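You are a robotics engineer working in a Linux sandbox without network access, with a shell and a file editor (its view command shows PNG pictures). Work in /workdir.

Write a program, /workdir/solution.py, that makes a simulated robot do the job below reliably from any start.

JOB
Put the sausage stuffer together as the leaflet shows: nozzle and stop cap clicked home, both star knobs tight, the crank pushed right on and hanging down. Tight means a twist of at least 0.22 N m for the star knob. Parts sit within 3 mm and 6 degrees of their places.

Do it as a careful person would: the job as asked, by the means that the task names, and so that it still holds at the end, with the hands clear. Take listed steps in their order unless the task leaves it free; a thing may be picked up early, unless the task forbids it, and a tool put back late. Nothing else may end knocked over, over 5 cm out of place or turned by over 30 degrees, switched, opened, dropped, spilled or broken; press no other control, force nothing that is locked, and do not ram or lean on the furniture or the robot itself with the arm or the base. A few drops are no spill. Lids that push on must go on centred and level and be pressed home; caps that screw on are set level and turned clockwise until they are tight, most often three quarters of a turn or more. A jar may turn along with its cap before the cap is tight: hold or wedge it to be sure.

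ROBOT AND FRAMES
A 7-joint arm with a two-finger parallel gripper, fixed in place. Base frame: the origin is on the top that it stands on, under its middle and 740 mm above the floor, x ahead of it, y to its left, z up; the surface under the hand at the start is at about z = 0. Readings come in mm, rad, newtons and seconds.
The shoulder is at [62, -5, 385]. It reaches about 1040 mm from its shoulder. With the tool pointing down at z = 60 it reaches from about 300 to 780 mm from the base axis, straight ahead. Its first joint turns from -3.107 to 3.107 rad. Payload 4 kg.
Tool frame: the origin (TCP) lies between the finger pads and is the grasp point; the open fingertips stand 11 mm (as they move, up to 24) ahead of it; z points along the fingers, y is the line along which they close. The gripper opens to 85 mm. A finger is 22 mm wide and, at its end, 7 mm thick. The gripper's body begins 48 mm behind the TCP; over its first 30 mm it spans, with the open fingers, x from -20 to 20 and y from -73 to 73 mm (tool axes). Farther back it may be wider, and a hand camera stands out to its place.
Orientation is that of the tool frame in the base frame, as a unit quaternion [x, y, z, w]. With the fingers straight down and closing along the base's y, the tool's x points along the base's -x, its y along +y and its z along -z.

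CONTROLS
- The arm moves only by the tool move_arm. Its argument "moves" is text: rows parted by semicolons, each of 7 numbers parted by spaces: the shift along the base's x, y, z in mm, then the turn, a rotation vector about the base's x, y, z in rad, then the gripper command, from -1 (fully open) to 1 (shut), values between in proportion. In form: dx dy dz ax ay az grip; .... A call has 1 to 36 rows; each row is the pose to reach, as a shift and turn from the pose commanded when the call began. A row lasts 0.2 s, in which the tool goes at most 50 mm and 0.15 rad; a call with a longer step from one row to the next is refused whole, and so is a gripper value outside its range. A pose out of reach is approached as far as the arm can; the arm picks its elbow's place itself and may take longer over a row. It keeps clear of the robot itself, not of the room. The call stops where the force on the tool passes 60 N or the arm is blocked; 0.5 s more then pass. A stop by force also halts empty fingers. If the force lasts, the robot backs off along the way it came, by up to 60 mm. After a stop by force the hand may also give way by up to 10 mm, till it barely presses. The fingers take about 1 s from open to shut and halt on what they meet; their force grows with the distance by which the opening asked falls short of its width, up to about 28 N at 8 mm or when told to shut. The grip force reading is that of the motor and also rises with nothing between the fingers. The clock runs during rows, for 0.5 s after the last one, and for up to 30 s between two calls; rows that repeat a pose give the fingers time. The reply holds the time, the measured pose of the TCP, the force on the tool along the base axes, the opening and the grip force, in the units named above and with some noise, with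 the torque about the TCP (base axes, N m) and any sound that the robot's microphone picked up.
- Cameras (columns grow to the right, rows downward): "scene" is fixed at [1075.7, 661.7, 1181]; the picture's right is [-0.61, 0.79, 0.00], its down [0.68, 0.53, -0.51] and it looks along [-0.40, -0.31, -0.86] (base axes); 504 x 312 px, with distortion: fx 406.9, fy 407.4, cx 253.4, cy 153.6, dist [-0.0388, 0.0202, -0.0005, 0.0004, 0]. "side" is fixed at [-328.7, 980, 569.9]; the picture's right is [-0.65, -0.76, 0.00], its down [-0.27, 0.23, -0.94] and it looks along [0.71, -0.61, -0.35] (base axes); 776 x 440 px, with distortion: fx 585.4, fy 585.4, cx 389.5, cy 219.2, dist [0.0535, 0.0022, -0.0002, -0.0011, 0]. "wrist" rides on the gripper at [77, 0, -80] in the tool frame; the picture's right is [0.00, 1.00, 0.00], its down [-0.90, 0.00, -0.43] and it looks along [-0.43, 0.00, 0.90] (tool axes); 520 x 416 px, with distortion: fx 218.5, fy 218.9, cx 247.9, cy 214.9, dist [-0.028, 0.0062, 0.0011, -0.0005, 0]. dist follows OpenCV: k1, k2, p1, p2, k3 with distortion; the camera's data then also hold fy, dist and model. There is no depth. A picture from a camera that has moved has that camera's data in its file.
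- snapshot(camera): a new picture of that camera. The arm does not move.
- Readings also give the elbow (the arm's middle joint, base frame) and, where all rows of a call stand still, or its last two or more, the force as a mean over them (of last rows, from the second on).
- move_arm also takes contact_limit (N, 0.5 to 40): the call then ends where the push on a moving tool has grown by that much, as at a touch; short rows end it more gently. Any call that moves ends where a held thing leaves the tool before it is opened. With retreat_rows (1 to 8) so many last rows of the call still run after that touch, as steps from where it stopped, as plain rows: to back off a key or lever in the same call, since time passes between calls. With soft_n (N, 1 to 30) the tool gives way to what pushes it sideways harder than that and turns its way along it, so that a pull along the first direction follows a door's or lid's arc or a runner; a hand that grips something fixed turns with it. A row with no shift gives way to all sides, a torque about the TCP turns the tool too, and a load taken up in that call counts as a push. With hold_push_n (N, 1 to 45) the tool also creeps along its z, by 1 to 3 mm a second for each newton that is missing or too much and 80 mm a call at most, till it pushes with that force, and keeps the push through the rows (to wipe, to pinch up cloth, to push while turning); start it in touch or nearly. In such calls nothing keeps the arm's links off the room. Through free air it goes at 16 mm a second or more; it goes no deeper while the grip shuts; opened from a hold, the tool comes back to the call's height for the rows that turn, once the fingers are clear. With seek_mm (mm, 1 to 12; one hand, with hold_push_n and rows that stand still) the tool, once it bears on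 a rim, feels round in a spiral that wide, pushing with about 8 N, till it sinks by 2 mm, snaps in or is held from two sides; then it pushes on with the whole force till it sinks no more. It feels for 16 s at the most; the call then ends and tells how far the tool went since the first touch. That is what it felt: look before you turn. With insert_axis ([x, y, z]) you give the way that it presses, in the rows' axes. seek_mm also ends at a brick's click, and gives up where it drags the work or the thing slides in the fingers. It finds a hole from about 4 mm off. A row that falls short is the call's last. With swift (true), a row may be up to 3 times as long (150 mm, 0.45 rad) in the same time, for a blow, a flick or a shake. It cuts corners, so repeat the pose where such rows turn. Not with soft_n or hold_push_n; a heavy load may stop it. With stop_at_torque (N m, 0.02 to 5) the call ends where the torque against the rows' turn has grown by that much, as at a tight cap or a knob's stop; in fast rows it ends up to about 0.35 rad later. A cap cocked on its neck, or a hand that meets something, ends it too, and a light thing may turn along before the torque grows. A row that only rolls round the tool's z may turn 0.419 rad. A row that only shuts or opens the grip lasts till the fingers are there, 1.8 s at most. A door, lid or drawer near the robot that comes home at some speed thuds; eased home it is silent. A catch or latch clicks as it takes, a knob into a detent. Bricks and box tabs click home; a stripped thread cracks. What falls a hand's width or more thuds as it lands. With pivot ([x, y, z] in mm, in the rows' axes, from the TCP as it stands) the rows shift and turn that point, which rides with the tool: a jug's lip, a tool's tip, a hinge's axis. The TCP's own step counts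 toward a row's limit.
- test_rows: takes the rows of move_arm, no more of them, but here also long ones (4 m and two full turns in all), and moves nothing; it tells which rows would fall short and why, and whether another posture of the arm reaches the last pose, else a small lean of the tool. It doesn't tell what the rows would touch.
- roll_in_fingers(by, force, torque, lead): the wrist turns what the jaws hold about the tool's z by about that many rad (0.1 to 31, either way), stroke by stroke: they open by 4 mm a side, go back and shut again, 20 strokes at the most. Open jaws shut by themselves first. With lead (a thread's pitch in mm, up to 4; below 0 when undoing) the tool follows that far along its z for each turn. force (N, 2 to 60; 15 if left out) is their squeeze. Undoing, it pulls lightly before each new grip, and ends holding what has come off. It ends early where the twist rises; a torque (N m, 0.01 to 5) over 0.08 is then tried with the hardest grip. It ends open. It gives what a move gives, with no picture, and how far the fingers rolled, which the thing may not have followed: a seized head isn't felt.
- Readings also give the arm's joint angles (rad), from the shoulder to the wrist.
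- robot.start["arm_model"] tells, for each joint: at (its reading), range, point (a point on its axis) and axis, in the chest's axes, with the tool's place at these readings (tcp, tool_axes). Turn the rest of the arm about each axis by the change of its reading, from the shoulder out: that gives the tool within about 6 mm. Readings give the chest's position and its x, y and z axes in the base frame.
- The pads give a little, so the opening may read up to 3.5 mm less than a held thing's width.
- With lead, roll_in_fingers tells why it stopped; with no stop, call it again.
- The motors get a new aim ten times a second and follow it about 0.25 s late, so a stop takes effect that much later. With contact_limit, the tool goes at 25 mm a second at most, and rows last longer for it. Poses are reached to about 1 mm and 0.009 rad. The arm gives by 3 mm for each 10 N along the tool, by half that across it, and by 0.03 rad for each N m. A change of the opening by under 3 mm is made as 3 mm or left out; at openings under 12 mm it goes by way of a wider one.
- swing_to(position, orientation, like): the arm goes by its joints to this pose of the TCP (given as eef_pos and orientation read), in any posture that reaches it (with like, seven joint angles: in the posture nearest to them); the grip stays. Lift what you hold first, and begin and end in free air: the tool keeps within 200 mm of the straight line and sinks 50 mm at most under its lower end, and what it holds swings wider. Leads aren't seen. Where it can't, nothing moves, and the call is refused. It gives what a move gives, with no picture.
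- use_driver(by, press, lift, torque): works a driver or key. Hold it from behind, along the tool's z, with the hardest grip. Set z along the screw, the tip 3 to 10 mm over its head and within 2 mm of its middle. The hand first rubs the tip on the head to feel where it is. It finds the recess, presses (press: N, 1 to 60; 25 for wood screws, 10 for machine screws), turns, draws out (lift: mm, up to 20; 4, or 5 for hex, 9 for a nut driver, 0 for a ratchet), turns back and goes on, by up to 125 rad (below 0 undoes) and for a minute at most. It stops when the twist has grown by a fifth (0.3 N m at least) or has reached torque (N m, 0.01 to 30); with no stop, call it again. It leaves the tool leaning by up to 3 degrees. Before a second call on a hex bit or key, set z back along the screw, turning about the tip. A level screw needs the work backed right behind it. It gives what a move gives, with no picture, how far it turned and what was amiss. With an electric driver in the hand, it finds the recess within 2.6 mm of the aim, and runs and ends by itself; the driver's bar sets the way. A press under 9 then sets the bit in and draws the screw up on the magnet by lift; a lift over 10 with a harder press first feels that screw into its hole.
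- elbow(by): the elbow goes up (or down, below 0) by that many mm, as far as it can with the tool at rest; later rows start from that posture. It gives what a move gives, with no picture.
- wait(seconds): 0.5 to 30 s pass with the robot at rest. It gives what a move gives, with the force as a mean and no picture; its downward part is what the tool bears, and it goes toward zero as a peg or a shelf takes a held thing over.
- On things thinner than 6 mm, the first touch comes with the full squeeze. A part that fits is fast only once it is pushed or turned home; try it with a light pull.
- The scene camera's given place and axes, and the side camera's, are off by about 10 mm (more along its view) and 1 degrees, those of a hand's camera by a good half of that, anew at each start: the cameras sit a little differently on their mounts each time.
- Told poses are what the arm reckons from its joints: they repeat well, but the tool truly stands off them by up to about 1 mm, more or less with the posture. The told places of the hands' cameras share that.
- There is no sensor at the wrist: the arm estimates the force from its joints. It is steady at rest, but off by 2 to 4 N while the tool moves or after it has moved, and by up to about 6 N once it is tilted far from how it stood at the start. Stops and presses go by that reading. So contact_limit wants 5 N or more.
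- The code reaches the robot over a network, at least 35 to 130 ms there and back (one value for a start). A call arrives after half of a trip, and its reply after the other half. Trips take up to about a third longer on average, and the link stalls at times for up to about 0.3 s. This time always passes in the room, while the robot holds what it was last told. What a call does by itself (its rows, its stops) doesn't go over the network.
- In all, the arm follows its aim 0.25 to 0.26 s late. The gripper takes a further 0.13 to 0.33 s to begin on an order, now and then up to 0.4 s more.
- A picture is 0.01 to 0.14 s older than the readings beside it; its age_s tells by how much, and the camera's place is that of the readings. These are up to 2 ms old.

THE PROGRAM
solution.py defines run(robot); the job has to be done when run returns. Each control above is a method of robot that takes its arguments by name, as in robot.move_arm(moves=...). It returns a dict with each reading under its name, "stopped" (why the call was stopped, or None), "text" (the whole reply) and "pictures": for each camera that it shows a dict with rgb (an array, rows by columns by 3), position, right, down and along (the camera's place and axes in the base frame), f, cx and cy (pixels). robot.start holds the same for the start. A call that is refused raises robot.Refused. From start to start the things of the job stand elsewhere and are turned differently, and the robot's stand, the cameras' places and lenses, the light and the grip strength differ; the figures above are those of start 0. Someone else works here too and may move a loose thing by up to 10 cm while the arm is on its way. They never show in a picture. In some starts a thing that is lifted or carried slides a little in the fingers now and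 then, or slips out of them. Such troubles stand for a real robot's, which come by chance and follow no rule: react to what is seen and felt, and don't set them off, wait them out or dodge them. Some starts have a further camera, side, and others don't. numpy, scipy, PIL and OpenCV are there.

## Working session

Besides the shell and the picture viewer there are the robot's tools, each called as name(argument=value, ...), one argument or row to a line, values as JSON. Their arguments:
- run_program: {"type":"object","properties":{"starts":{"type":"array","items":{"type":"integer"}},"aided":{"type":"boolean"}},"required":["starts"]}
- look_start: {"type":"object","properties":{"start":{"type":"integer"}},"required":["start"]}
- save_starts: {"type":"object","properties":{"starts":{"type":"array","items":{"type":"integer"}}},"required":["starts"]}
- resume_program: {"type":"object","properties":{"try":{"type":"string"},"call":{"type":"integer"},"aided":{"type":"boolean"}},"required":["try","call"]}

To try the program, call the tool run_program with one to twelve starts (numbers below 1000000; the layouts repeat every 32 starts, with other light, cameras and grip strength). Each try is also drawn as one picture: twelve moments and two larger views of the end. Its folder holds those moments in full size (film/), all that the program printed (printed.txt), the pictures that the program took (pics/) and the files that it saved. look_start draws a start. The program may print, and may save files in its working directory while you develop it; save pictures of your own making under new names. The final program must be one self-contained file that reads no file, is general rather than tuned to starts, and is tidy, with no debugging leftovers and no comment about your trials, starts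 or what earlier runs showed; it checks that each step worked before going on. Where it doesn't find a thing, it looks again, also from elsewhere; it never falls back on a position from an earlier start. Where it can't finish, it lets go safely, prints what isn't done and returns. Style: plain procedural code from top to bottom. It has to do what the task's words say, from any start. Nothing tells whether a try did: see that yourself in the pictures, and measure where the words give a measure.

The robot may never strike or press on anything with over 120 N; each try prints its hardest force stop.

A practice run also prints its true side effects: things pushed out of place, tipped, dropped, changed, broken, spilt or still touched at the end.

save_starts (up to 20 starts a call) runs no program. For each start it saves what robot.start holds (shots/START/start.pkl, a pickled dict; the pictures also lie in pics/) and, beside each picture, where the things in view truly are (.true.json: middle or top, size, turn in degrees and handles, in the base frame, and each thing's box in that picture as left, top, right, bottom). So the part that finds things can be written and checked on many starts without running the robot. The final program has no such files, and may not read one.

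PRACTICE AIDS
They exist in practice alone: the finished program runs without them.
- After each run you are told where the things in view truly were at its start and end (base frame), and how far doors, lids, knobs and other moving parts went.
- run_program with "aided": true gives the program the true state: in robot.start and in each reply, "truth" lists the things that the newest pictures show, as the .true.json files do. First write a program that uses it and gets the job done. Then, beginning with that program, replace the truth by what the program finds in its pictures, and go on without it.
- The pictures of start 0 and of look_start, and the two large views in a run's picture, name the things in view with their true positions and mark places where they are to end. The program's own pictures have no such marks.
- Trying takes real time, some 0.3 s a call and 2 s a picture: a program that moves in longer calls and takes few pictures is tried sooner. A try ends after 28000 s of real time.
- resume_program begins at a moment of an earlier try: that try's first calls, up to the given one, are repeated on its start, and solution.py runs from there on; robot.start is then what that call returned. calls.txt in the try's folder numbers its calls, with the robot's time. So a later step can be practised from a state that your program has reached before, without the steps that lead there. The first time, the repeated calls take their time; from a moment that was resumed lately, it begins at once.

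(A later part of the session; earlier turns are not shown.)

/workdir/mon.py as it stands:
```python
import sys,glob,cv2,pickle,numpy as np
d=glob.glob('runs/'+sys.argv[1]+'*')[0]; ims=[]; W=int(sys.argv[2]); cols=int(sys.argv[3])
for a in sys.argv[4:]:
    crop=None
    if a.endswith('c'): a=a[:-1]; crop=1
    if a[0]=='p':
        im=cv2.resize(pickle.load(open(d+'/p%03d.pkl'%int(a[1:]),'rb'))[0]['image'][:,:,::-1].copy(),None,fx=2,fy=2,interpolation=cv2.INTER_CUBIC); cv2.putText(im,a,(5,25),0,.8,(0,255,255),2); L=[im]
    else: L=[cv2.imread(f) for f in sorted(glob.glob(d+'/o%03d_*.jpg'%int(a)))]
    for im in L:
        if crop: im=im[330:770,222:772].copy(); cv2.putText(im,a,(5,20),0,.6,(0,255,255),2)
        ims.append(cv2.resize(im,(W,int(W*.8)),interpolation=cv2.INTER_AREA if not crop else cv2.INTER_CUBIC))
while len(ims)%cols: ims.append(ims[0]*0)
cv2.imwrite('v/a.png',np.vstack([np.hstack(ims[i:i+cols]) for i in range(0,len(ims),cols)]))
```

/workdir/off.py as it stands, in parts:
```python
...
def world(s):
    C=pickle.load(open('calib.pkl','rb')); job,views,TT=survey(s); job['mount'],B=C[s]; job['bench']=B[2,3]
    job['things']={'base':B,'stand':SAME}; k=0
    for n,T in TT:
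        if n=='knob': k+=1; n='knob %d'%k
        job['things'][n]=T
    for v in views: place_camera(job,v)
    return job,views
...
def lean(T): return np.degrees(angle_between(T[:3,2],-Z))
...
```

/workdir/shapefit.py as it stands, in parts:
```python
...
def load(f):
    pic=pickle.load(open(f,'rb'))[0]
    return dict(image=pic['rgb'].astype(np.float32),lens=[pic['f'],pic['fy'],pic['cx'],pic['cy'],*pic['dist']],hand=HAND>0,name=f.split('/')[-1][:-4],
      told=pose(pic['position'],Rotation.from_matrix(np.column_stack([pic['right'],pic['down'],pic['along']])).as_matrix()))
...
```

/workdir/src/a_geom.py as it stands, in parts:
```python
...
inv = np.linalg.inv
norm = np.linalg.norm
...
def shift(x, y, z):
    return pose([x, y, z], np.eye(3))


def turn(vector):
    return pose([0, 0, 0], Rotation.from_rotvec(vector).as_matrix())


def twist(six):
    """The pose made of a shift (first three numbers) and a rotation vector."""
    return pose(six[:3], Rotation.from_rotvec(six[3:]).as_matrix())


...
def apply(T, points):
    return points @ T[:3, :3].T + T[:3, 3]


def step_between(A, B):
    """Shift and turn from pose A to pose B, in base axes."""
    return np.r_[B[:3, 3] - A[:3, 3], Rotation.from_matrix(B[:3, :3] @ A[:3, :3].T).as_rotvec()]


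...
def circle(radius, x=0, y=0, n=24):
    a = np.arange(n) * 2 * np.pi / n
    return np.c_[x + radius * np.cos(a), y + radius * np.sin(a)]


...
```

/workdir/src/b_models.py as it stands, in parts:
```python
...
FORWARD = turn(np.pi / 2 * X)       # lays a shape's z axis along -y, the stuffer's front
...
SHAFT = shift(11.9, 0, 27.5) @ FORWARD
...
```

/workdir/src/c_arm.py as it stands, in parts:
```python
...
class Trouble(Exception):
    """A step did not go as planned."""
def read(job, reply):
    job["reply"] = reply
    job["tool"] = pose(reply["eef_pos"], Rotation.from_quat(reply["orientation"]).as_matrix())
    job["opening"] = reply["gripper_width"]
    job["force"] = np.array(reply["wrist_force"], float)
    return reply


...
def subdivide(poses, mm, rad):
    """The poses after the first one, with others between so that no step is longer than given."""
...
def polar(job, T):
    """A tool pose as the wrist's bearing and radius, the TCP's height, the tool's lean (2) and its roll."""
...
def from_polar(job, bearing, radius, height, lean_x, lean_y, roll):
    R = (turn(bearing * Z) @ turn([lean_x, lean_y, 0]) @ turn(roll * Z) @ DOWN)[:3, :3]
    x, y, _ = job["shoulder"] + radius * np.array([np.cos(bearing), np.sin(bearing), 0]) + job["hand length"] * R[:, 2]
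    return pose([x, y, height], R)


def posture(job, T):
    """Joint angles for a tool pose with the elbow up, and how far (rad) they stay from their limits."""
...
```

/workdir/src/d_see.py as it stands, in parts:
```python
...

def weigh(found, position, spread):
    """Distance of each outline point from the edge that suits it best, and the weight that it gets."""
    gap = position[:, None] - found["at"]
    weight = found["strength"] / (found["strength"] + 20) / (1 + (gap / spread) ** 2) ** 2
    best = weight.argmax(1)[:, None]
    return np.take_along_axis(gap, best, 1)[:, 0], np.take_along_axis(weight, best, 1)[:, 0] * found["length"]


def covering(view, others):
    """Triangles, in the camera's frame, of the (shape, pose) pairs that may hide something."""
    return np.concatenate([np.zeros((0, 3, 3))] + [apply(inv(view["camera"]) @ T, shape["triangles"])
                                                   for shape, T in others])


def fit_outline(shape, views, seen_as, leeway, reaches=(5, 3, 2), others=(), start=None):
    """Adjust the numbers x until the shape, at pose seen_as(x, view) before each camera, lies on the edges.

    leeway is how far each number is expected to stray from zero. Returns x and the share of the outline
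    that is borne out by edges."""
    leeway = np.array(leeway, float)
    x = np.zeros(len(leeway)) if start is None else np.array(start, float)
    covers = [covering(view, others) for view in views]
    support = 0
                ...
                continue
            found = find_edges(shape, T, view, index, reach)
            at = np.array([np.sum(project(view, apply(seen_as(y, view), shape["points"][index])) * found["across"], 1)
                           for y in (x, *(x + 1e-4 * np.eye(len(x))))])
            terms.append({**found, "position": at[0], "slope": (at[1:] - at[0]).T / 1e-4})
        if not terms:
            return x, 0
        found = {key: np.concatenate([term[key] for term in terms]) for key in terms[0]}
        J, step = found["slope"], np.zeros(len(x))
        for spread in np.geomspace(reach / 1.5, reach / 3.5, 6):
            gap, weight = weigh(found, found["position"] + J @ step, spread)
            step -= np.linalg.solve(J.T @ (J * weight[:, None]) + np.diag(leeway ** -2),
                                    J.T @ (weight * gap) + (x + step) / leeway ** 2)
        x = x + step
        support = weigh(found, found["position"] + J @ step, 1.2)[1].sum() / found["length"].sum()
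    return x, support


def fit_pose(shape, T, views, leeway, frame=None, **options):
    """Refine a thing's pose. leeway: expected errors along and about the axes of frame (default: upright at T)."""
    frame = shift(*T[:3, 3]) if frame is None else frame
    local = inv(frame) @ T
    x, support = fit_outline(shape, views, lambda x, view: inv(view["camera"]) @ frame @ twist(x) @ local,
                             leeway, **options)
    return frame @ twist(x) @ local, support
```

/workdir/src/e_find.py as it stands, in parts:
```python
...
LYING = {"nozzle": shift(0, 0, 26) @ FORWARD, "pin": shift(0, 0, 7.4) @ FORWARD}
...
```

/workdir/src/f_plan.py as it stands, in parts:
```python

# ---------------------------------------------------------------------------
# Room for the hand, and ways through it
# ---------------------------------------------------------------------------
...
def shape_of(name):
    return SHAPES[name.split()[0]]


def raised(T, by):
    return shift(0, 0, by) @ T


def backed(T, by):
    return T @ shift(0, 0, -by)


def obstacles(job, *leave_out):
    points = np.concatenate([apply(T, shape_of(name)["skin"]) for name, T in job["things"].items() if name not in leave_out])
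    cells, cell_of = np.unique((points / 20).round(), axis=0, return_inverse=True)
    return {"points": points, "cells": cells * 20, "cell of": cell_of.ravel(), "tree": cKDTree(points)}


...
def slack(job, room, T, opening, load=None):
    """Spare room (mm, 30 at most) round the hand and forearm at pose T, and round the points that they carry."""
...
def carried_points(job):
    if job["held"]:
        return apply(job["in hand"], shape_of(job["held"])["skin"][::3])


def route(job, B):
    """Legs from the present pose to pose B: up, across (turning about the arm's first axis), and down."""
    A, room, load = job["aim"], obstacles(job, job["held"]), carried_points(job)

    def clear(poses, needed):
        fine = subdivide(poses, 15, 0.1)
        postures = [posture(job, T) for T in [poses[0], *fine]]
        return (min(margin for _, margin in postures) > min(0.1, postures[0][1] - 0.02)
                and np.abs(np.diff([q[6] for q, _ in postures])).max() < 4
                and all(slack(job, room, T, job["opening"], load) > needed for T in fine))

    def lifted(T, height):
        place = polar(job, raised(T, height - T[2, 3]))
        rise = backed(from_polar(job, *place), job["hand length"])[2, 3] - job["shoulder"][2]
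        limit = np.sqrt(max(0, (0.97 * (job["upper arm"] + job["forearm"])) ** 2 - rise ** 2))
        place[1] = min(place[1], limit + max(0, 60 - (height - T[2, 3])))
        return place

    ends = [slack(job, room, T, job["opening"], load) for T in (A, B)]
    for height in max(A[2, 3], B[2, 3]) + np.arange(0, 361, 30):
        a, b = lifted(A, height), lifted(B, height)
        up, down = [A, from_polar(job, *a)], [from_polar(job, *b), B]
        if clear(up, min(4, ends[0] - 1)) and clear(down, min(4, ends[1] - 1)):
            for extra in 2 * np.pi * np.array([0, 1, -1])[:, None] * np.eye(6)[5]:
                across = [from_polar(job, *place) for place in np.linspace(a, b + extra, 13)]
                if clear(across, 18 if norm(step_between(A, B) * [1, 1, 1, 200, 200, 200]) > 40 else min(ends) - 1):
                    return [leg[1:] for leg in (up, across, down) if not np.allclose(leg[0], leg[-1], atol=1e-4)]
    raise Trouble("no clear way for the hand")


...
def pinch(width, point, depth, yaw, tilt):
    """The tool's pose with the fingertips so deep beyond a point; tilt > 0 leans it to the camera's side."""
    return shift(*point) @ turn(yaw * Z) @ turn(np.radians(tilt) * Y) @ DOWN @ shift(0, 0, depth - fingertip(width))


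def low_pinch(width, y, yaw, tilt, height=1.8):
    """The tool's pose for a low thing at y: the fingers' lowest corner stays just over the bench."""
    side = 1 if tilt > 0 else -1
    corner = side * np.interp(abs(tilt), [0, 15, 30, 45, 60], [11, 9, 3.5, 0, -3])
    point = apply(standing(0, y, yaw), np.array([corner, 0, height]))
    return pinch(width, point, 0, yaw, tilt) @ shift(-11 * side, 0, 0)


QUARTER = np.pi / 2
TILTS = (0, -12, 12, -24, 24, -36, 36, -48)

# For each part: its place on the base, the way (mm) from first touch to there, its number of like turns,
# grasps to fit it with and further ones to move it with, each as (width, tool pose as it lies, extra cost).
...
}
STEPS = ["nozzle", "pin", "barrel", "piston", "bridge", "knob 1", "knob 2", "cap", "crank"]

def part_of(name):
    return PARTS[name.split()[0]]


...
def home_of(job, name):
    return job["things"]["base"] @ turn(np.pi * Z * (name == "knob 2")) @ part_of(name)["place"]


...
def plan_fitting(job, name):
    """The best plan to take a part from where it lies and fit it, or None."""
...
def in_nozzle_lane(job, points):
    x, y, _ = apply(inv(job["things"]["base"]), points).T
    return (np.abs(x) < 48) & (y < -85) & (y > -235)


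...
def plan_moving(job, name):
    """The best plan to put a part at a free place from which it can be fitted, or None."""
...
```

View /workdir/v/leaf.png

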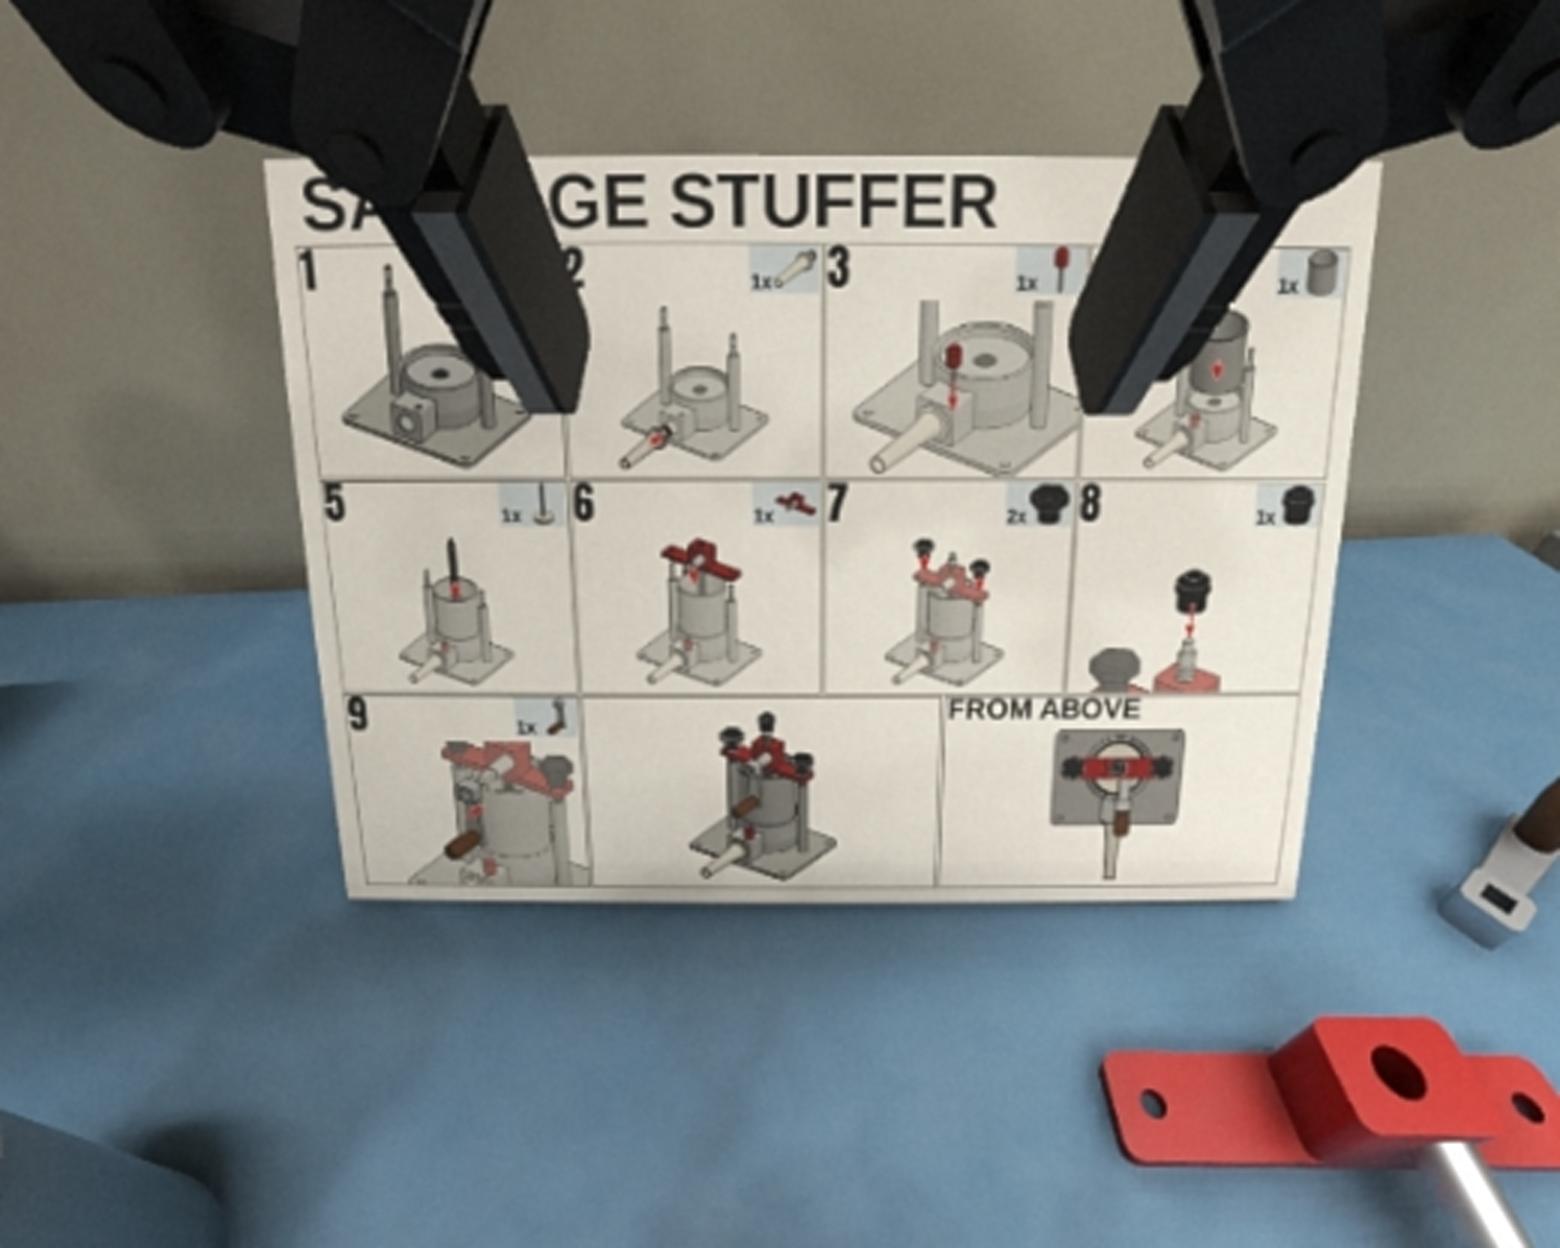

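View /workdir/runs/013_start14/film.png

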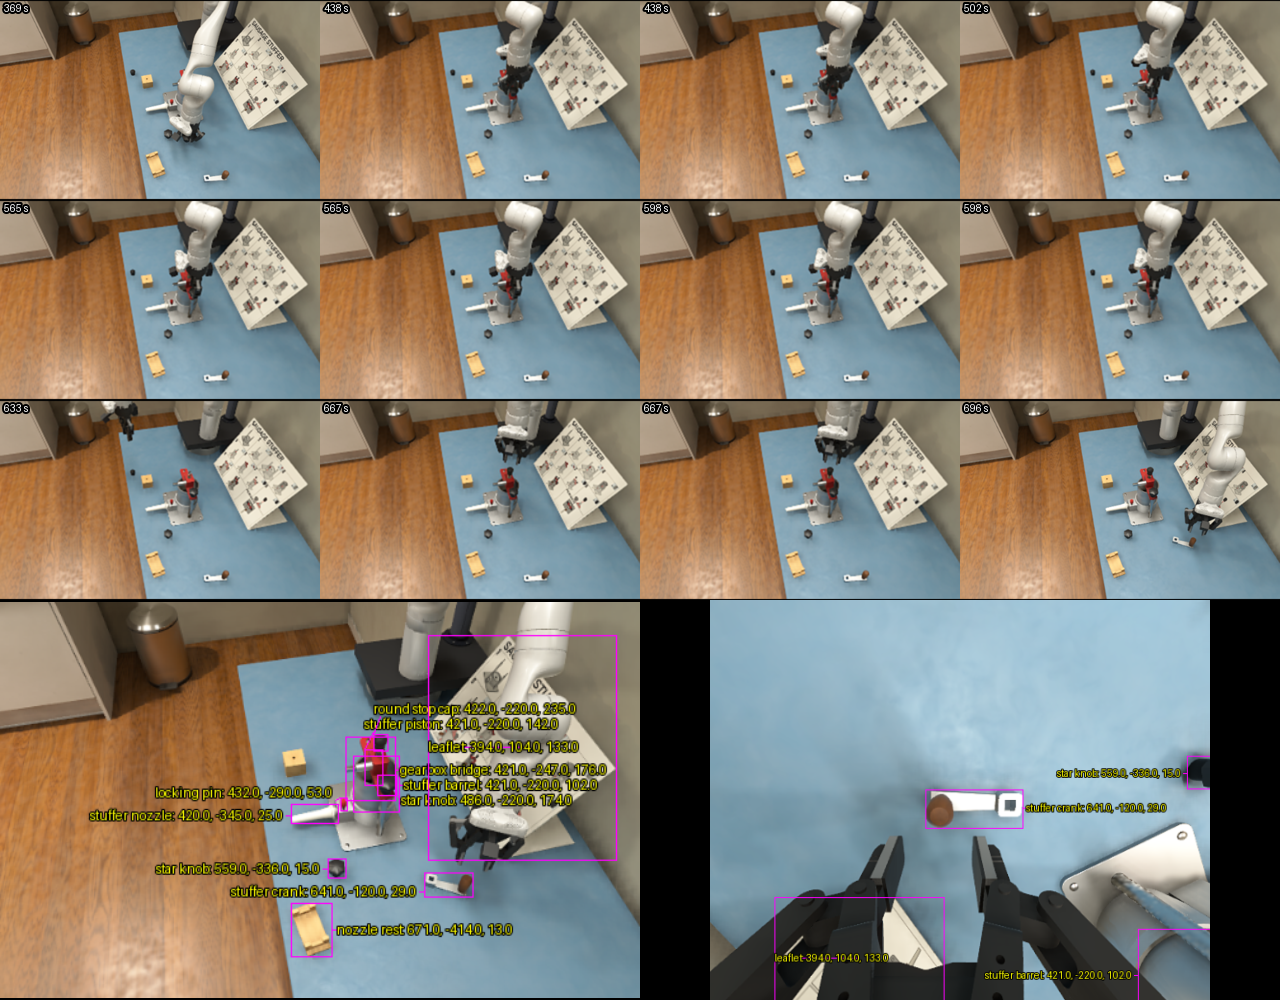

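```bash
cd /workdir; grep -h -A3 "roll_in" runs/01[0-3]_start14/printed.txt | cut -c1-330 | head -40; cat runs/013_start14/calls.txt | sed -n 232,270p | cut -c1-150; python3 -c "
import pickle
s=pickle.load(open('shots/14/start.pkl','rb')); print(s['arm_model']['range'])"
```

```text
   #251 roll_in_fingers {'by': 12, 'force': 20, 'torque': 0.3, 'lead': 1.25} t=438 F=[ 2.  -0.7  0.1] M=[0.08, 0.23, -0.08] w=55.7 fingers rolled: 12.008 / strokes: 5
    -> part at [-1.2 0.9 6.9 | 0.3 1.3 -147.7]
s rolled: 12.008
strokes: 5
   #254 roll_in_fingers {'by': 12, 'force': 20, 'torque': 0.3, 'lead': 1.25} t=502 F=[ 0.  -0.1 -0.9] M=[0.02, -0.18, 0.1] w=56.3 fingers rolled: 12.008 / strokes: 5
    -> part at [-1.0 0.4 5.0 | 0.0 0.8 -115.4]
s rolled: 12.008
strokes: 5
   #257 roll_in_fingers {'by': 12, 'force': 20, 'torque': 0.3, 'lead': 1.25} t=565 F=[ 0.9 -1.5 -0.7] M=[0.01, 0.11, -0.04] w=56.3 fingers rolled: 12.008 / strokes: 6
    -> part at [-0.5 0.6 3.4 | 0.9 1.2 -83.5]
s rolled: 12.008
strokes: 6
--
   #262 roll_in_fingers {'by': 6, 'force': 20, 'torque': 0.3, 'lead': 1.5} t=598 F=[2.  1.3 0.2] M=[-0.12, -0.1, -0.09] w=56.0 fingers rolled: 4.294 / strokes: 4 / stopped: the twist at the wrist rose to the torque asked for
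    -> part at [-1.4 -0.9 -0.1 | 0.6 1.4 -81.9]
s rolled: 4.294
strokes: 4
--
   #263 roll_in_fingers {'by': 6, 'force': 20, 'torque': 0.3, 'lead': 1.5} t=611 F=[ 0.7 -0.2  0.3] M=[-0.13, 0.02, 0.03] w=55.2 fingers rolled: 0.035 / strokes: 2 / stopped: the twist at the wrist rose to the torque asked for
    -> part at [-1.8 -1.0 -0.3 | 0.9 1.2 -92.6]
s rolled: 0.035
strokes: 2
--
   #264 roll_in_fingers {'by': 6, 'force': 20, 'torque': 0.3, 'lead': 1.5} t=624 F=[ 0.8 -0.3 -1.6] M=[-0.07, 0.07, 0.18] w=55.2 fingers rolled: 0.035 / strokes: 2 / stopped: the twist at the wrist rose to the torque asked for
    -> part at [-2.2 -1.0 -0.2 | 0.9 1.3 -98.3]
s rolled: 0.035
strokes: 2
232 365.1 s snapshot
233 366.3 s move_arm
234 367.7 s move_arm
235 369.0 s move_arm
236 370.1 s wait
237 371.1 s wait
238 372.5 s move_arm
239 373.6 s wait
240 373.6 s snapshot
241 375.9 s move_arm
242 378.9 s move_arm
243 379.6 s move_arm
244 380.6 s wait
245 380.7 s snapshot
246 382.4 s move_arm
247 383.9 s move_arm
248 386.5 s move_arm
249 387.6 s wait
250 387.6 s snapshot
251 438.1 s roll_in_fingers
252 439.2 s wait
253 439.2 s snapshot
254 501.6 s roll_in_fingers
255 502.7 s wait
256 502.7 s snapshot
257 565.0 s roll_in_fingers
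258 566.0 s wait
259 566.1 s snapshot
260 567.2 s wait
261 567.9 s move_arm
262 598.3 s roll_in_fingers
263 611.3 s roll_in_fingers
264 624.5 s roll_in_fingers
265 625.6 s wait
266 625.6 s snapshot
267 626.6 s move_arm
268 628.2 s move_arm
269 629.3 s wait
270 632.5 s move_arm
[[-3.05433, 3.05433], [-2.19911, 2.19911], [-3.05433, 3.05433], [0.03491, 2.53073], [-3.05433, 3.05433], [-2.04204, 2.04204], [-3.05433, 3.05433]]
```

```bash
cd /workdir; grep -n "in hand\|confirm\|stuffer pic" runs/010_start14/printed.txt | cut -c1-150; python3 mon.py 010 400 4 19c 20c 21c 25c 26c 27c 30c 31c
```

```text
5:  confirm pin pic 9 [0.53, 0.93] [-0.4 0.8 -0.0 | 0.0 0.0 -0.9]
7:  in hand pin pic 10 [0.51, 0.96] [-0.7 0.2 -0.3 | -0.1 1.4 -0.4] w=14.8
9:  in hand pin pic 11 [0.51, 0.84] [-0.1 0.1 -0.3 | -0.0 -1.1 0.8] w=14.8
12:  confirm piston pic 12 [0.59, 0.92] [-0.6 0.2 0.2 | 0.1 -0.1 0.0]
14:  in hand piston pic 13 [0.51, 0.89] [1.0 0.0 -2.0 | 0.1 -0.1 0.1] w=14.0
15:  in hand piston pic 14 [0.53, 0.92] [0.7 0.5 -0.4 | 0.1 -0.2 -0.0] w=14.0
19:  confirm nozzle pic 15 [0.6, 0.9] [-1.2 0.3 0.3 | -0.0 0.1 -0.0]
21:  in hand nozzle pic 16 [0.58, 0.63] [-0.3 0.8 -0.0 | -0.1 -0.2 0.2] w=20.4
22:  in hand nozzle pic 17 [0.66, 0.66] [0.2 -0.7 -0.5 | 0.1 -0.2 -0.3] w=20.4
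23:  stuffer pic 17 0.00 [0.0 0.0 0.0 | 0.0 0.0 0.0]
31:  confirm pin pic 20 [0.27, 0.61] [-0.1 -0.7 0.0 | 0.0 0.0 2.9]
33:  in hand pin pic 21 [0.53, 0.89] [0.7 -0.4 0.9 | 2.5 2.2 -2.1] w=15.1
34:  in hand pin pic 22 [0.52, 0.78] [0.1 0.1 0.5 | 0.2 0.8 -0.3] w=15.1
35:  stuffer pic 22 0.38 [-0.7 0.0 0.7 | 0.0 0.0 -0.0]
40:  confirm barrel pic 25 [0.42, 0.47] [-0.5 -0.3 0.6 | -0.0 -0.0 0.1]
42:  in hand barrel pic 26 [0.25, 0.16] [-0.1 -0.5 1.2 | -4.9 -1.4 -0.8] w=7.3
43:  in hand barrel pic 27 [0.47, 0.29] [-0.1 0.7 -1.4 | -2.7 1.6 0.6] w=7.3
44:  stuffer pic 27 0.51 [-0.4 0.0 0.1 | -0.0 -0.0 0.0]
49:  confirm piston pic 30 [0.56, 0.92] [-1.9 0.2 0.2 | 0.1 -0.1 0.5]
51:  in hand piston pic 31 [0.49, 0.9] [0.2 0.3 -0.8 | 0.3 -0.0 0.0] w=13.7
52:  in hand piston pic 32 [0.49, 0.89] [0.7 -0.1 -1.0 | -0.0 0.4 -0.0] w=13.7
53:  stuffer pic 32 0.55 [0.4 -0.2 0.0 | 0.0 -0.0 0.0]
59:  confirm bridge pic 35 [0.54, 0.9] [-1.1 -0.1 0.7 | 0.0 0.0 0.1]
61:  in hand bridge pic 36 [0.44, 0.83] [0.1 0.0 -0.6 | 0.0 0.2 0.0] w=44.0
62:  in hand bridge pic 37 [0.47, 0.86] [-0.2 -0.5 -0.2 | -0.1 -0.1 -0.1] w=44.0
63:  stuffer pic 37 0.53 [0.2 0.0 0.0 | -0.0 -0.0 0.0]
68:  confirm knob 1 pic 40 [0.54, 0.97] [-1.1 0.7 0.1 | -0.0 0.0 -2.4]
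```

View /workdir/v/a.png

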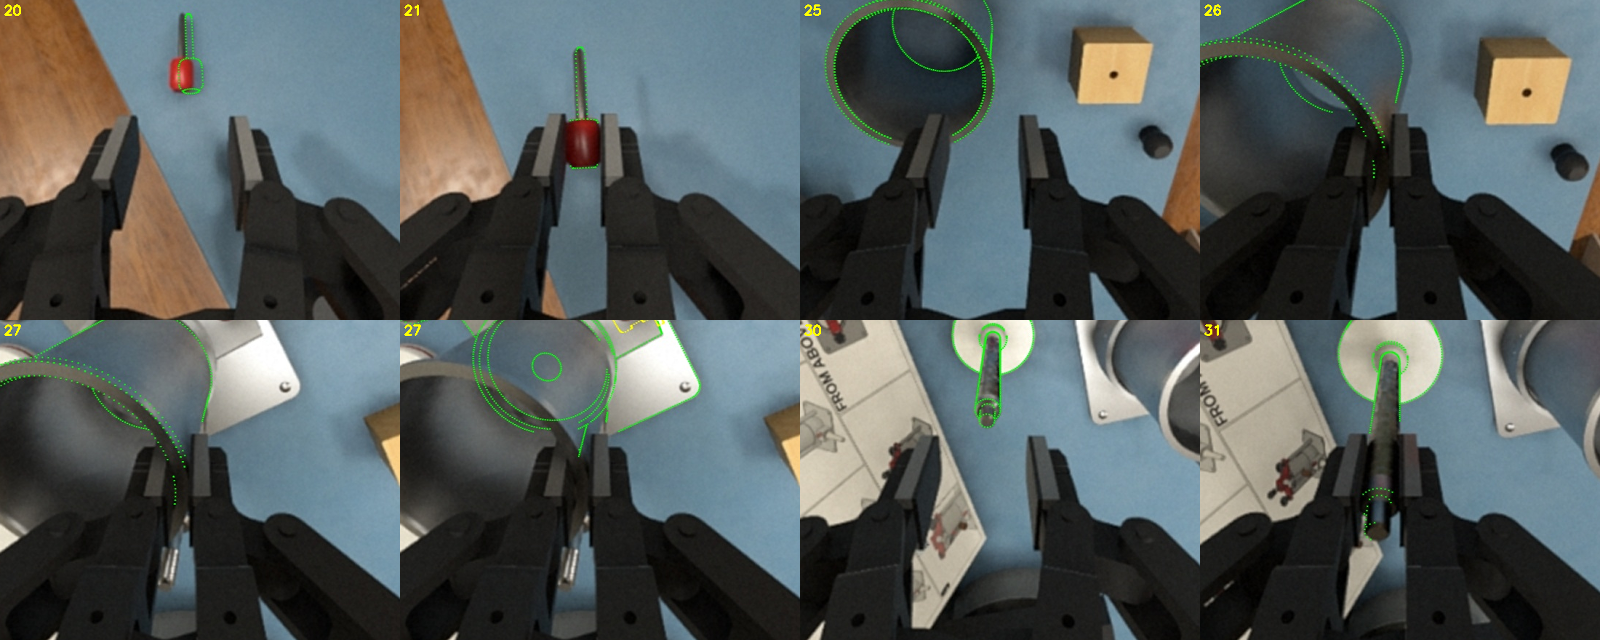

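```bash
cd /workdir; python3 - <<'E'
s=open('src/d_see.py').read()
old=s[s.index('def weigh('):s.index('def covering(')]
new='''def weigh(found, position, spread):
    """Distance of each outline point from the edge that suits it best, and the weight that it gets."""
    gap = position[..., None] - found["at"]
    weight = found["strength"] / (found["strength"] + 20) / (1 + (gap / spread) ** 2) ** 2
    return np.take_along_axis(gap, weight.argmax(-1)[..., None], -1)[..., 0], weight.max(-1) * found["length"]


def best_step(found, x, leeway, reach, tries):
    """The change of x that lays the outline on the edges, sought from several first guesses, and its support."""
    J = found["slope"]
    steps = np.random.default_rng(0).normal(size=(tries, len(x))) * leeway * (np.arange(tries) > 0)[:, None]
    steps *= np.minimum(1, 0.6 * reach / (np.std(steps @ J.T, axis=1, keepdims=True) + 1e-9))
    for spread in np.geomspace(reach / 2, 0.8, 7):
        gap, weight = weigh(found, found["position"] + steps @ J.T, spread)
        steps -= np.linalg.solve((J.T * weight[:, None]) @ J + np.diag(leeway ** -2),
                                 ((weight * gap) @ J + (x + steps) / leeway ** 2)[..., None])[..., 0]
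    support = weigh(found, found["position"] + steps @ J.T, 1.2)[1].sum(1)
    best = np.argmax(support - np.sum(((x + steps) / leeway) ** 2, 1))
    return steps[best], support[best] / found["length"].sum()


'''
s=s.replace(old,new)
old=s[s.index('        J, step = found["slope"]'):s.index('    return x, support\n')]
new='''        step, support = best_step(found, x, leeway, reach, 30 if reach > 3 else 1)
        x = x + step
'''
s=s.replace(old,new)
open('src/d_see.py','w').write(s)
E
cat > t1.py <<'E'
from off import *
np.set_printoptions(precision=1,suppress=True)
rng=np.random.default_rng(1)
def load(n):
    v,job,tr=pickle.load(open('runs/010_start14/p%03d.pkl'%n,'rb')); v['image']=v['image'].astype(np.float32); return v,job
for n,name in [(9,'pin'),(20,'pin'),(12,'piston'),(15,'nozzle'),(25,'barrel'),(35,'bridge'),(40,'knob 1')]:
    v,job=load(n); T0=job['things'][name]; out=[]; t=time.time()
    lee=[3,3,0.4,0.003,0.003,0.08]
    ref,s0=fit_pose(shape_of(name),T0,[v],lee,reaches=(9,6,4,3)); ref,s0=fit_pose(shape_of(name),ref,[v],lee,reaches=(4,3))
    for k in range(20):
        T=shift(*rng.normal(size=2)*2.5,0)@shift(*ref[:3,3])@turn(rng.normal()*.06*Z)@shift(*-ref[:3,3])@ref
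        F,s=fit_pose(shape_of(name),T,[v],lee,reaches=(9,6,4,3)); out.append((norm(F[:3,3]-ref[:3,3]),s))
    out=np.array(out); print(n,name,step_between(T0,ref)[:3],'%.2f'%s0,'bad',out[out[:,0]>1].round(2).tolist(),'%.2f s'%((time.time()-t)/22))
for n in (10,21,22,13,16,17,26,27,36):
    v,job=load(n); name=job['held']; H0=job['in hand']; out=[]
    lee=np.array([2,2,2,.08,.08,.03] if name=='barrel' else [2,.4,1.5,.03,.08,.03]); fr=v['tool']@shift(0,0,12)
    ref,s0=fit_pose(shape_of(name),v['tool']@H0,[v],lee,fr,reaches=(12,8,5,3)); ref,s0=fit_pose(shape_of(name),ref,[v],lee,fr,reaches=(4,3))
    for k in range(20):
        T=fr@twist(rng.normal(size=6)*lee*.8)@inv(fr)@ref
        F,s=fit_pose(shape_of(name),T,[v],lee,fr,reaches=(12,8,5,3)); p=shape_of(name)['skin'][::20]; out.append((norm(apply(F,p)-apply(ref,p),axis=1).max(),s))
    out=np.array(out); print(n,name,np.degrees(step_between(H0,inv(v['tool'])@ref)[3:]),'%.2f'%s0,'med %.1f'%np.median(out[:,0]),'bad',out[out[:,0]>2].round(2).tolist())
E
OMP_NUM_THREADS=1 python3 t1.py
```

```text
9 pin [-0.4  0.8 -0. ] 0.53 bad [] 0.01 s
20 pin [-2.9 -5.2 -0. ] 0.61 bad [] 0.01 s
12 piston [-0.6  0.3  0.3] 0.60 bad [] 0.05 s
15 nozzle [-1.1  0.4  0.4] 0.60 bad [] 0.04 s
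25 barrel [-0.4 -0.4  0.8] 0.42 bad [] 0.07 s
35 bridge [-1.  -0.1  1. ] 0.55 bad [] 0.05 s
40 knob 1 [-1.1  0.7  0.2] 0.55 bad [] 0.02 s
10 pin [-0.4  2.  -0.5] 0.51 med 0.7 bad [[2.13, 0.52], [2.11, 0.52], [2.1, 0.52]]
21 pin [ 3.2  1.7 -3.1] 0.59 med 0.8 bad []
22 pin [ 0.1  0.6 -0.7] 0.53 med 0.8 bad []
13 piston [ 0.1 -0.2  0.5] 0.51 med 1.0 bad [[2.14, 0.51], [7.11, 0.49], [5.49, 0.5]]
16 nozzle [-0.4 -0.2  0. ] 0.59 med 0.4 bad []
17 nozzle [ 0.3 -0.1 -0.2] 0.67 med 0.3 bad []
26 barrel [-7.6  0.1  0.1] 0.42 med 0.4 bad [[15.24, 0.17]]
27 barrel [-2.7  1.5  0.7] 0.47 med 0.7 bad []
36 bridge [0.  0.2 0. ] 0.44 med 0.0 bad []
```

```bash
cd /workdir; python3 - <<'E'
s=open('src/f_plan.py').read()
old=s[s.index('def route('):s.index('# ---------------------------------------------------------------------------\n# Grasps.')]
new='''def exits(T):
    """Short ways from pose T to places from which the hand might rise."""
    yield [T]
    for back in (50, 110):
        yield [T, backed(T, back)]
    for back in (0, 50, 110):
        for side in circle(70, n=8):
            yield [T, backed(T, back), shift(*side, 0) @ backed(T, back)]


def route(job, B):
    """Legs from the present pose to pose B: out and up, across (turning about the arm's first axis), down and in."""
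    A, room, load = job["aim"], obstacles(job, job["held"]), carried_points(job)

    def clear(poses, needed):
        fine = subdivide(poses, 12, 0.1)
        postures = [posture(job, T) for T in [poses[0], *fine]]
        return (min(margin for _, margin in postures) > min(0.1, postures[0][1] - 0.02)
                and np.abs(np.diff([q[6] for q, _ in postures])).max() < 4
                and all(slack(job, room, T, job["opening"], load) > needed for T in fine))

    def lifted(T, height):
        gain = max(0, height - T[2, 3])
        place = polar(job, raised(T, gain))
        rise = backed(from_polar(job, *place), job["hand length"])[2, 3] - job["shoulder"][2]
        limit = np.sqrt(max(0, (0.97 * (job["upper arm"] + job["forearm"])) ** 2 - rise ** 2))
        place[1] = min(place[1], limit + max(0, 60 - gain))
        return from_polar(job, *place)

    def climb(ways, height, needed):
        while ways and not clear([*ways[0], lifted(ways[0][-1], height)], needed):
            del ways[0]
        if not ways:
            raise Trouble("no clear way for the hand")
        return [*ways[0], lifted(ways[0][-1], height)]

    ends = [slack(job, room, T, job["opening"], load) for T in (A, B)]
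    far = norm(step_between(A, B) * [1, 1, 1, 200, 200, 200]) > 40
    ways = [list(exits(T)) for T in (A, B)]
    for height in max(A[2, 3], B[2, 3]) + np.arange(0, 391, 30):
        up, down = (climb(way, height, min(4, end - 1)) for way, end in zip(ways, ends))
        for extra in 2 * np.pi * np.array([0, 1, -1])[:, None] * np.eye(6)[5]:
            across = [from_polar(job, *place) for place in np.linspace(polar(job, up[-1]), polar(job, down[-1]) + extra, 13)]
            if clear(across, 18 if far else min(ends) - 1):
                return [leg[1:] for leg in (up, across, down[::-1]) if not np.allclose(leg, leg[0], atol=1e-4)]
    raise Trouble("no clear way for the hand")


'''
s=s.replace(old,new)
old=s[s.index('# For each part: its place'):s.index('STEPS = [')]
new='''# For each part: its place on the base; the way (mm) from first touch to there; the last mm of that, which take a
# push of so many N; its number of like turns; grasps to fit it with, further ones to move it with and ones to press
# it home with, each as (width, tool pose as the part lies, extra cost).
PARTS = {
    "nozzle": {"place": shift(0, -82, 26.5) @ FORWARD, "way": 26, "stiff": 10, "push": 26, "turns": 24,
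               "fit": [(20.2, pinch(20.2, (0, -39, 26), 12, yaw, tilt), 0)
                       for yaw in (-QUARTER, QUARTER) for tilt in (0, -12, 12, -24, -36)]},
    "pin": {"place": shift(11.8, -69.9, 47.3), "way": 34, "stiff": 8, "push": 12, "turns": 24,
            "fit": [(14.6, low_pinch(14.6, -10, QUARTER, tilt), 0) for tilt in (-45, -55)],
            "move": [(14.6 + 12 * abs(skew), low_pinch(14.6, -9.3, yaw + skew, tilt), 2 * abs(skew))
                     for yaw in (-QUARTER, QUARTER) for skew in (0, -0.3, 0.3, -0.6, 0.6) for tilt in (0, 15, -15, -30, -45)]
            + [(14.6, low_pinch(14.6, -9.3, yaw, tilt, 4.5), 0.7) for yaw in (-QUARTER, QUARTER) for tilt in (0, 20, -20, -35)]
            + [(53, low_pinch(53, 7.5, yaw, tilt), 1) for yaw in (0, np.pi) for tilt in (0, 15, -15, -30, -40)],
            "press": [(14.6, LYING["pin"] @ pinch(14.6, (0, 0, 12), 6, 0, tilt), 0) for tilt in TILTS[:3]]},
    "barrel": {"place": shift(0, 0, 52), "way": 10, "stiff": 2, "push": 5, "turns": 24,
               "fit": [(7, shift(42.3, 0, 92) @ turn(0.13 * Y) @ pinch(7, (0, 0, 0), 16, yaw, tilt), abs(tilt) / 30)
                       for yaw in (-QUARTER, QUARTER) for tilt in TILTS[:5]]},
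    "piston": {"place": shift(0, 0, 52), "way": 100, "stiff": 3, "push": 8, "turns": 24,
               "fit": [(13.6, pinch(13.6, (0, 0, 150), 14, 0, tilt), 0) for tilt in TILTS]},
    "bridge": {"place": shift(0, 0, 152), "way": 78, "stiff": 3, "push": 8, "turns": 1,
               "fit": [(44, pinch(44, (2, 0, 32), 12, yaw, tilt), 0) for yaw in (-QUARTER, QUARTER) for tilt in TILTS[:7]],
               "move": [(32, pinch(32, (-10, 0, 32), 12, yaw, tilt), 0.3) for yaw in (0, np.pi) for tilt in TILTS]},
    "knob": {"place": shift(66.1, 0, 159.7), "way": 13.3, "stiff": 10, "push": 5, "turns": 24,
             "fit": [(38, pinch(38, (0, 0, 23), 5.5, QUARTER, 0), 0)],
             "move": [(38, pinch(38, (0, 0, 23), 7, QUARTER, tilt), 0) for tilt in TILTS]},
    "cap": {"place": shift(0, 0, 220.6), "way": 9, "stiff": 6, "push": 16, "turns": 24,
            "fit": [(26, pinch(26, (0, 0, 18), 9, 0, tilt), abs(tilt) / 30) for tilt in TILTS[:3]],
            "move": [(26, pinch(26, (0, 0, 18), 8, 0, tilt), 0) for tilt in TILTS]},
    "crank": {"place": shift(0, 0, 152) @ SHAFT @ shift(0, 0, 49.1), "way": 20.5, "stiff": 14, "push": 22, "turns": 1,
              "fit": [(22.2, low_pinch(22.2, 0, np.sign(tilt) * QUARTER, tilt), 0) for tilt in (-45, -55, -35, -20, 25, 15, 1)],
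              "move": [(22, pinch(22, (0, -65, 42), 12, yaw, tilt), 0.3) for yaw in np.arange(12) * np.pi / 6 for tilt in TILTS]
              + [(22.2, low_pinch(22.2, 0, yaw, tilt), 0) for yaw in (-QUARTER, QUARTER) for tilt in (0, 15, -15, -30)]},
}
'''
s=s.replace(old,new)
open('src/f_plan.py','w').write(s)
E
cat > t2.py <<'E'
from off import *
for s in map(int,sys.argv[1:]):
    job,views=world(s); job['survey']=views; line=[]; t0=time.time()
    def go(T,op):
        job['opening']=op
        try: route(job,T); ok=''
        except Trouble: ok='!R'
        job['aim']=T; return ok
    def carry(name,p,end):
        r=go(backed(p['from']@p['grasp'],70),p['opening']); job['aim']=raised(p['from']@p['grasp'],8); job['held']=name; job['in hand']=inv(p['grasp'])
        r+=go(end@p['grasp'],p['width']); job['held']=None; job['things'][name]=p['to']; job['aim']=backed(p['to']@p['grasp'],60); job['opening']=p['width']+11
        return r
    def aside(name):
        p=plan_moving(job,name)
        if p is None: line.append(name+':NOMOVE'); return
        line.append('(%s %.0f%s)'%(name,lean(p['from']@p['grasp']),carry(name,p,raised(p['to'],15))))
    for name in STEPS[1:]:
        if in_nozzle_lane(job,apply(job['things'][name],shape_of(name)['skin'])).any(): aside(name)
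    for name in STEPS:
        p=plan_fitting(job,name)
        if p is None: aside(name); p=plan_fitting(job,name)
        if p is None: line.append(name+':NONE'); job['things'][name]=home_of(job,name)
        else: line.append('%s %.0f>%.0f%s'%(name[:3],lean(p['from']@p['grasp']),lean(p['to']@p['grasp']),carry(name,p,backed(p['to'],-part_of(name)['way']-14))))
        job['done'].append(name)
    print(s,' '.join(line),'%.0fs'%(time.time()-t0),flush=True)
E
(OMP_NUM_THREADS=1 python3 t2.py 0 1 2 3 4 5 6 > /tmp/a.txt 2>&1 &  OMP_NUM_THREADS=1 python3 t2.py 7 8 9 10 11 13 15 > /tmp/b.txt 2>&1; wait); cat /tmp/a.txt /tmp/b.txt
```

```text
0 noz 0>0 (pin 30) pin 45>45 bar 7>7 pis 12>12 bri 12>12 kno 0>0 kno 0>0 (cap 24) cap 0>0 (crank 24) cra 55>35 17s
1 (pin 0!R) noz 24>24 pin 45>45 bar 7>7 pis 0>0 bri 0>0 kno 0>0 kno 0>0 cap 0>0 (crank 12) cra 55>35 13s
2 noz 12>12!R (pin 15) pin 45>45 bar 7>7 pis 0>0 bri 0>0 kno 0>0 (knob 2 12) kno 0>0 cap 0>0 cra 45>45 20s
3 noz 0>0 (pin 15) pin 45>45 bar 7>7 pis 12>12 bri 0>0 (knob 1 12) kno 0>0 (knob 2 12) kno 0>0 cap 0>0 (crank 24) cra 55>35 17s
4 noz 0>0 (pin 15) pin 45>45 bar 7>7 pis 12>12 bri 0>0 kno 0>0 kno 0>0 cap 12>12 (crank 36) cra 55>35 10s
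5 (bridge 0) noz 0>0 pin:NOMOVE pin:NONE bar 7>7 pis 36>36 bri 0>0 kno 0>0 (knob 2 24) kno 0>0 cap 12>12 (crank 12) cra 45>45 18s
6 noz 12>12 (pin 15) pin 45>45 bar 14>14 pis 12>12 bri 12>12 kno 0>0 kno 0>0 cap 12>12 (crank 24) cra 55>35 12s
7 (cap 0) noz 0>0 (pin 15) pin 45>45 bar 7>7 pis 12>12 bri 0>0 kno 0>0 (knob 2 12) kno 0>0 cap 0>0 (crank 12) cra 55>35 21s
8 (barrel 7) noz 12>12 (pin 15) pin 45>45 bar 7>7 pis 12>12 (bridge 24) bri 0>0 kno 0>0 kno 0>0 cap 0>0 (crank 36) cra 55>35!R 20s
9 (pin 0) noz 12>12 pin 45>45!R bar 7>7 pis 24>24 bri 0>0 kno 0>0 (knob 2 24) kno 0>0 cap 12>12 cra 45>45 12s
10 (pin 0) noz 24>24 pin 45>45 bar 7>7 pis 24>24 (bridge 24) bri 0>0 kno 0>0 kno 0>0 cap 0>0 (crank 12) cra 55>35 11s
11 (cap 0) noz 0>0 (pin 15) pin 45>45 bar 7>7 pis 12>12 (bridge 36) bri 0>0 kno 0>0 (knob 2 24) kno 0>0 cap 0>0 (crank 12) cra 55>35 25s
13 (cap 0) noz 24>24 (pin 0) pin 45>45 bar 7>7 pis 0>0 bri 0>0 kno 0>0 (knob 2 24) kno 0>0 cap 0>0 (crank 24) cra 55>35 27s
15 (cap 0) noz 24>24 (pin 0) pin 45>45 bar 7>7 pis 12>12 bri 0>0 kno 0>0 (knob 2 24) kno 0>0 cap 0>0 (crank 24) cra 55>35 22s
```

```bash
cd /workdir; cat > /tmp/patch.py <<'E'
s=open('t2.py').read()
s=s.replace("except Trouble: ok='!R'","""except Trouble:
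            ok='!R'; pickle.dump(({k:v for k,v in job.items() if k not in('robot','survey','reply')},T),open('/tmp/fail%d.pkl'%s,'wb'))""")
open('t2.py','w').write(s)
E
python3 /tmp/patch.py; (OMP_NUM_THREADS=1 python3 t2.py 1 2 >/dev/null &  OMP_NUM_THREADS=1 python3 t2.py 8 9 > /dev/null; wait); cat > t1.py <<'E'
from off import *
np.set_printoptions(precision=2,suppress=True,linewidth=200)
for s in (1,2,8,9):
    job,B=pickle.load(open('/tmp/fail%d.pkl'%s,'rb')); A=job['aim']; room,load=obstacles(job,job['held']),carried_points(job)
    print(s,job['held'],job['opening'])
    for T in (A,B):
        print('  ',T[:3,3],'polar',polar(job,T),'q',posture(job,T)[0])
        print('    ',[('%.0f'%slack(job,room,raised(T,h),job['opening'],load),'%.2f'%posture(job,raised(T,h))[1]) for h in (0,10,20,40,60,90,120,180,240,300)])
    for h in (100,200):
        a,b=[polar(job,raised(T,h)) for T in (A,B)]
        for e in (0,1,-1):
            L=[from_polar(job,*p) for p in np.linspace(a,b+e*2*np.pi*np.eye(6)[5],13)]
            print('   ',h,e,'margin %.2f'%min(posture(job,T)[1] for T in L),'jump %.1f'%np.abs(np.diff([posture(job,T)[0][6] for T in L])).max(),'slack %.0f'%min(slack(job,room,T,job['opening'],load) for T in L))
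E
OMP_NUM_THREADS=1 python3 t1.py
```

```text
1 None 23.6
   [480.   58.7 329.2] polar [  0.14 423.9  329.2    0.    -0.     3.  ] q [ 0.14  0.35  0.    1.69 -0.    1.1   3.  ]
     [('-6', '0.05'), ('-6', '0.05'), ('-6', '0.05'), ('-6', '0.05'), ('-6', '0.05'), ('-6', '0.05'), ('-6', '0.05'), ('-6', '0.05'), ('-37', '0.05'), ('-97', '-0.07')]
   [ 418.22 -334.12   96.76] polar [ -0.75 489.78  96.76  -0.    -0.     0.7 ] q [-0.75  0.84  0.    1.71  0.    0.6   0.7 ]
     [('30', '0.82'), ('30', '0.83'), ('30', '0.83'), ('30', '0.84'), ('30', '0.85'), ('30', '0.87'), ('30', '0.90'), ('30', '0.98'), ('30', '0.83'), ('30', '0.66')]
    100 0 margin 0.05 jump 0.2 slack -6
    100 1 margin 0.05 jump 6.0 slack -6
    100 -1 margin 0.05 jump 5.6 slack -6
    200 0 margin 0.05 jump 0.2 slack -6
    200 1 margin 0.05 jump 6.0 slack -6
    200 -1 margin 0.05 jump 5.6 slack -6
2 None 42.2
   [479.3 143.3 348. ] polar [  0.33 443.21 348.     0.    -0.     2.81] q [ 0.33  0.37  0.    1.59 -0.    1.18  2.81]
     [('8', '0.24'), ('8', '0.24'), ('8', '0.24'), ('8', '0.24'), ('8', '0.24'), ('8', '0.24'), ('8', '0.24'), ('4', '0.24'), ('-56', '0.08'), ('-116', '-0.24')]
   [ 745.45 -294.99  106.96] polar [ -0.46 692.77 106.96   0.12  -0.17   0.61] q [-0.46  1.24  0.    0.69 -0.14  1.04  0.67]
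     [('30', '0.44'), ('30', '0.43'), ('30', '0.43'), ('30', '0.42'), ('30', '0.40'), ('30', '0.36'), ('30', '0.30'), ('30', '0.13'), ('30', '-0.25'), ('30', '-0.25')]
    100 0 margin 0.24 jump 0.2 slack 8
    100 1 margin -0.08 jump 5.9 slack 8
    100 -1 margin 0.24 jump 5.6 slack 4
    200 0 margin 0.03 jump 0.2 slack -16
    200 1 margin -0.08 jump 5.9 slack -16
    200 -1 margin 0.03 jump 5.6 slack -16
8 crank 22.2
   [ 141.93 -380.58   32.57] polar [ -0.66 263.59  32.57  -0.95  -0.13  -1.44] q [-0.66  1.32  0.    2.3   1.99  1.09  2.61]
     [('9', '0.23'), ('19', '0.22'), ('29', '0.20'), ('30', '0.17'), ('30', '0.14'), ('30', '0.11'), ('30', '0.08'), ('30', '-0.05'), ('30', '0.09'), ('30', '0.15')]
   [ 531.83 -328.16  191.01] polar [ -0.82 691.44 191.01   0.42   0.45  -0.75] q [-0.82  1.2   0.    0.68 -0.41  1.73 -0.72]
     [('13', '0.32'), ('13', '0.30'), ('13', '0.28'), ('13', '0.24'), ('13', '0.20'), ('16', '0.14'), ('30', '0.06'), ('30', '-0.16'), ('30', '-0.32'), ('30', '-0.38')]
    100 0 margin -0.05 jump 5.9 slack 23
    100 1 margin -0.04 jump 5.6 slack 23
    100 -1 margin 0.10 jump 0.5 slack 23
    200 0 margin -0.28 jump 0.4 slack 30
    200 1 margin -0.28 jump 5.7 slack 30
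    200 -1 margin -0.28 jump 6.2 slack 30
9 None 36.6
   [ 519.78 -276.6    97.23] polar [ -0.43 506.43  97.23  -0.19  -0.09  -1.14] q [-0.43  0.87  0.    1.64  0.36  0.57 -1.44]
     [('30', '0.89'), ('30', '0.89'), ('30', '0.89'), ('30', '0.90'), ('30', '0.91'), ('30', '0.93'), ('30', '0.96'), ('30', '1.03'), ('30', '0.90'), ('30', '0.74')]
   [ 702.71 -126.51   76.27] polar [  0.12 537.01  76.27  -0.72  -0.31  -1.17] q [ 0.12  1.12  0.    1.49  1.4   0.72 -2.37]
     [('12', '0.69'), ('12', '0.71'), ('12', '0.73'), ('12', '0.78'), ('12', '0.82'), ('12', '0.90'), ('12', '0.98'), ('12', '1.04'), ('12', '1.09'), ('12', '1.05')]
    100 0 margin 0.92 jump 0.1 slack 12
    100 1 margin 0.02 jump 5.8 slack 12
    100 -1 margin -0.01 jump 5.7 slack 6
    200 0 margin 1.01 jump 0.1 slack 12
    200 1 margin 0.01 jump 5.8 slack 12
    200 -1 margin 0.13 jump 5.7 slack 12
```

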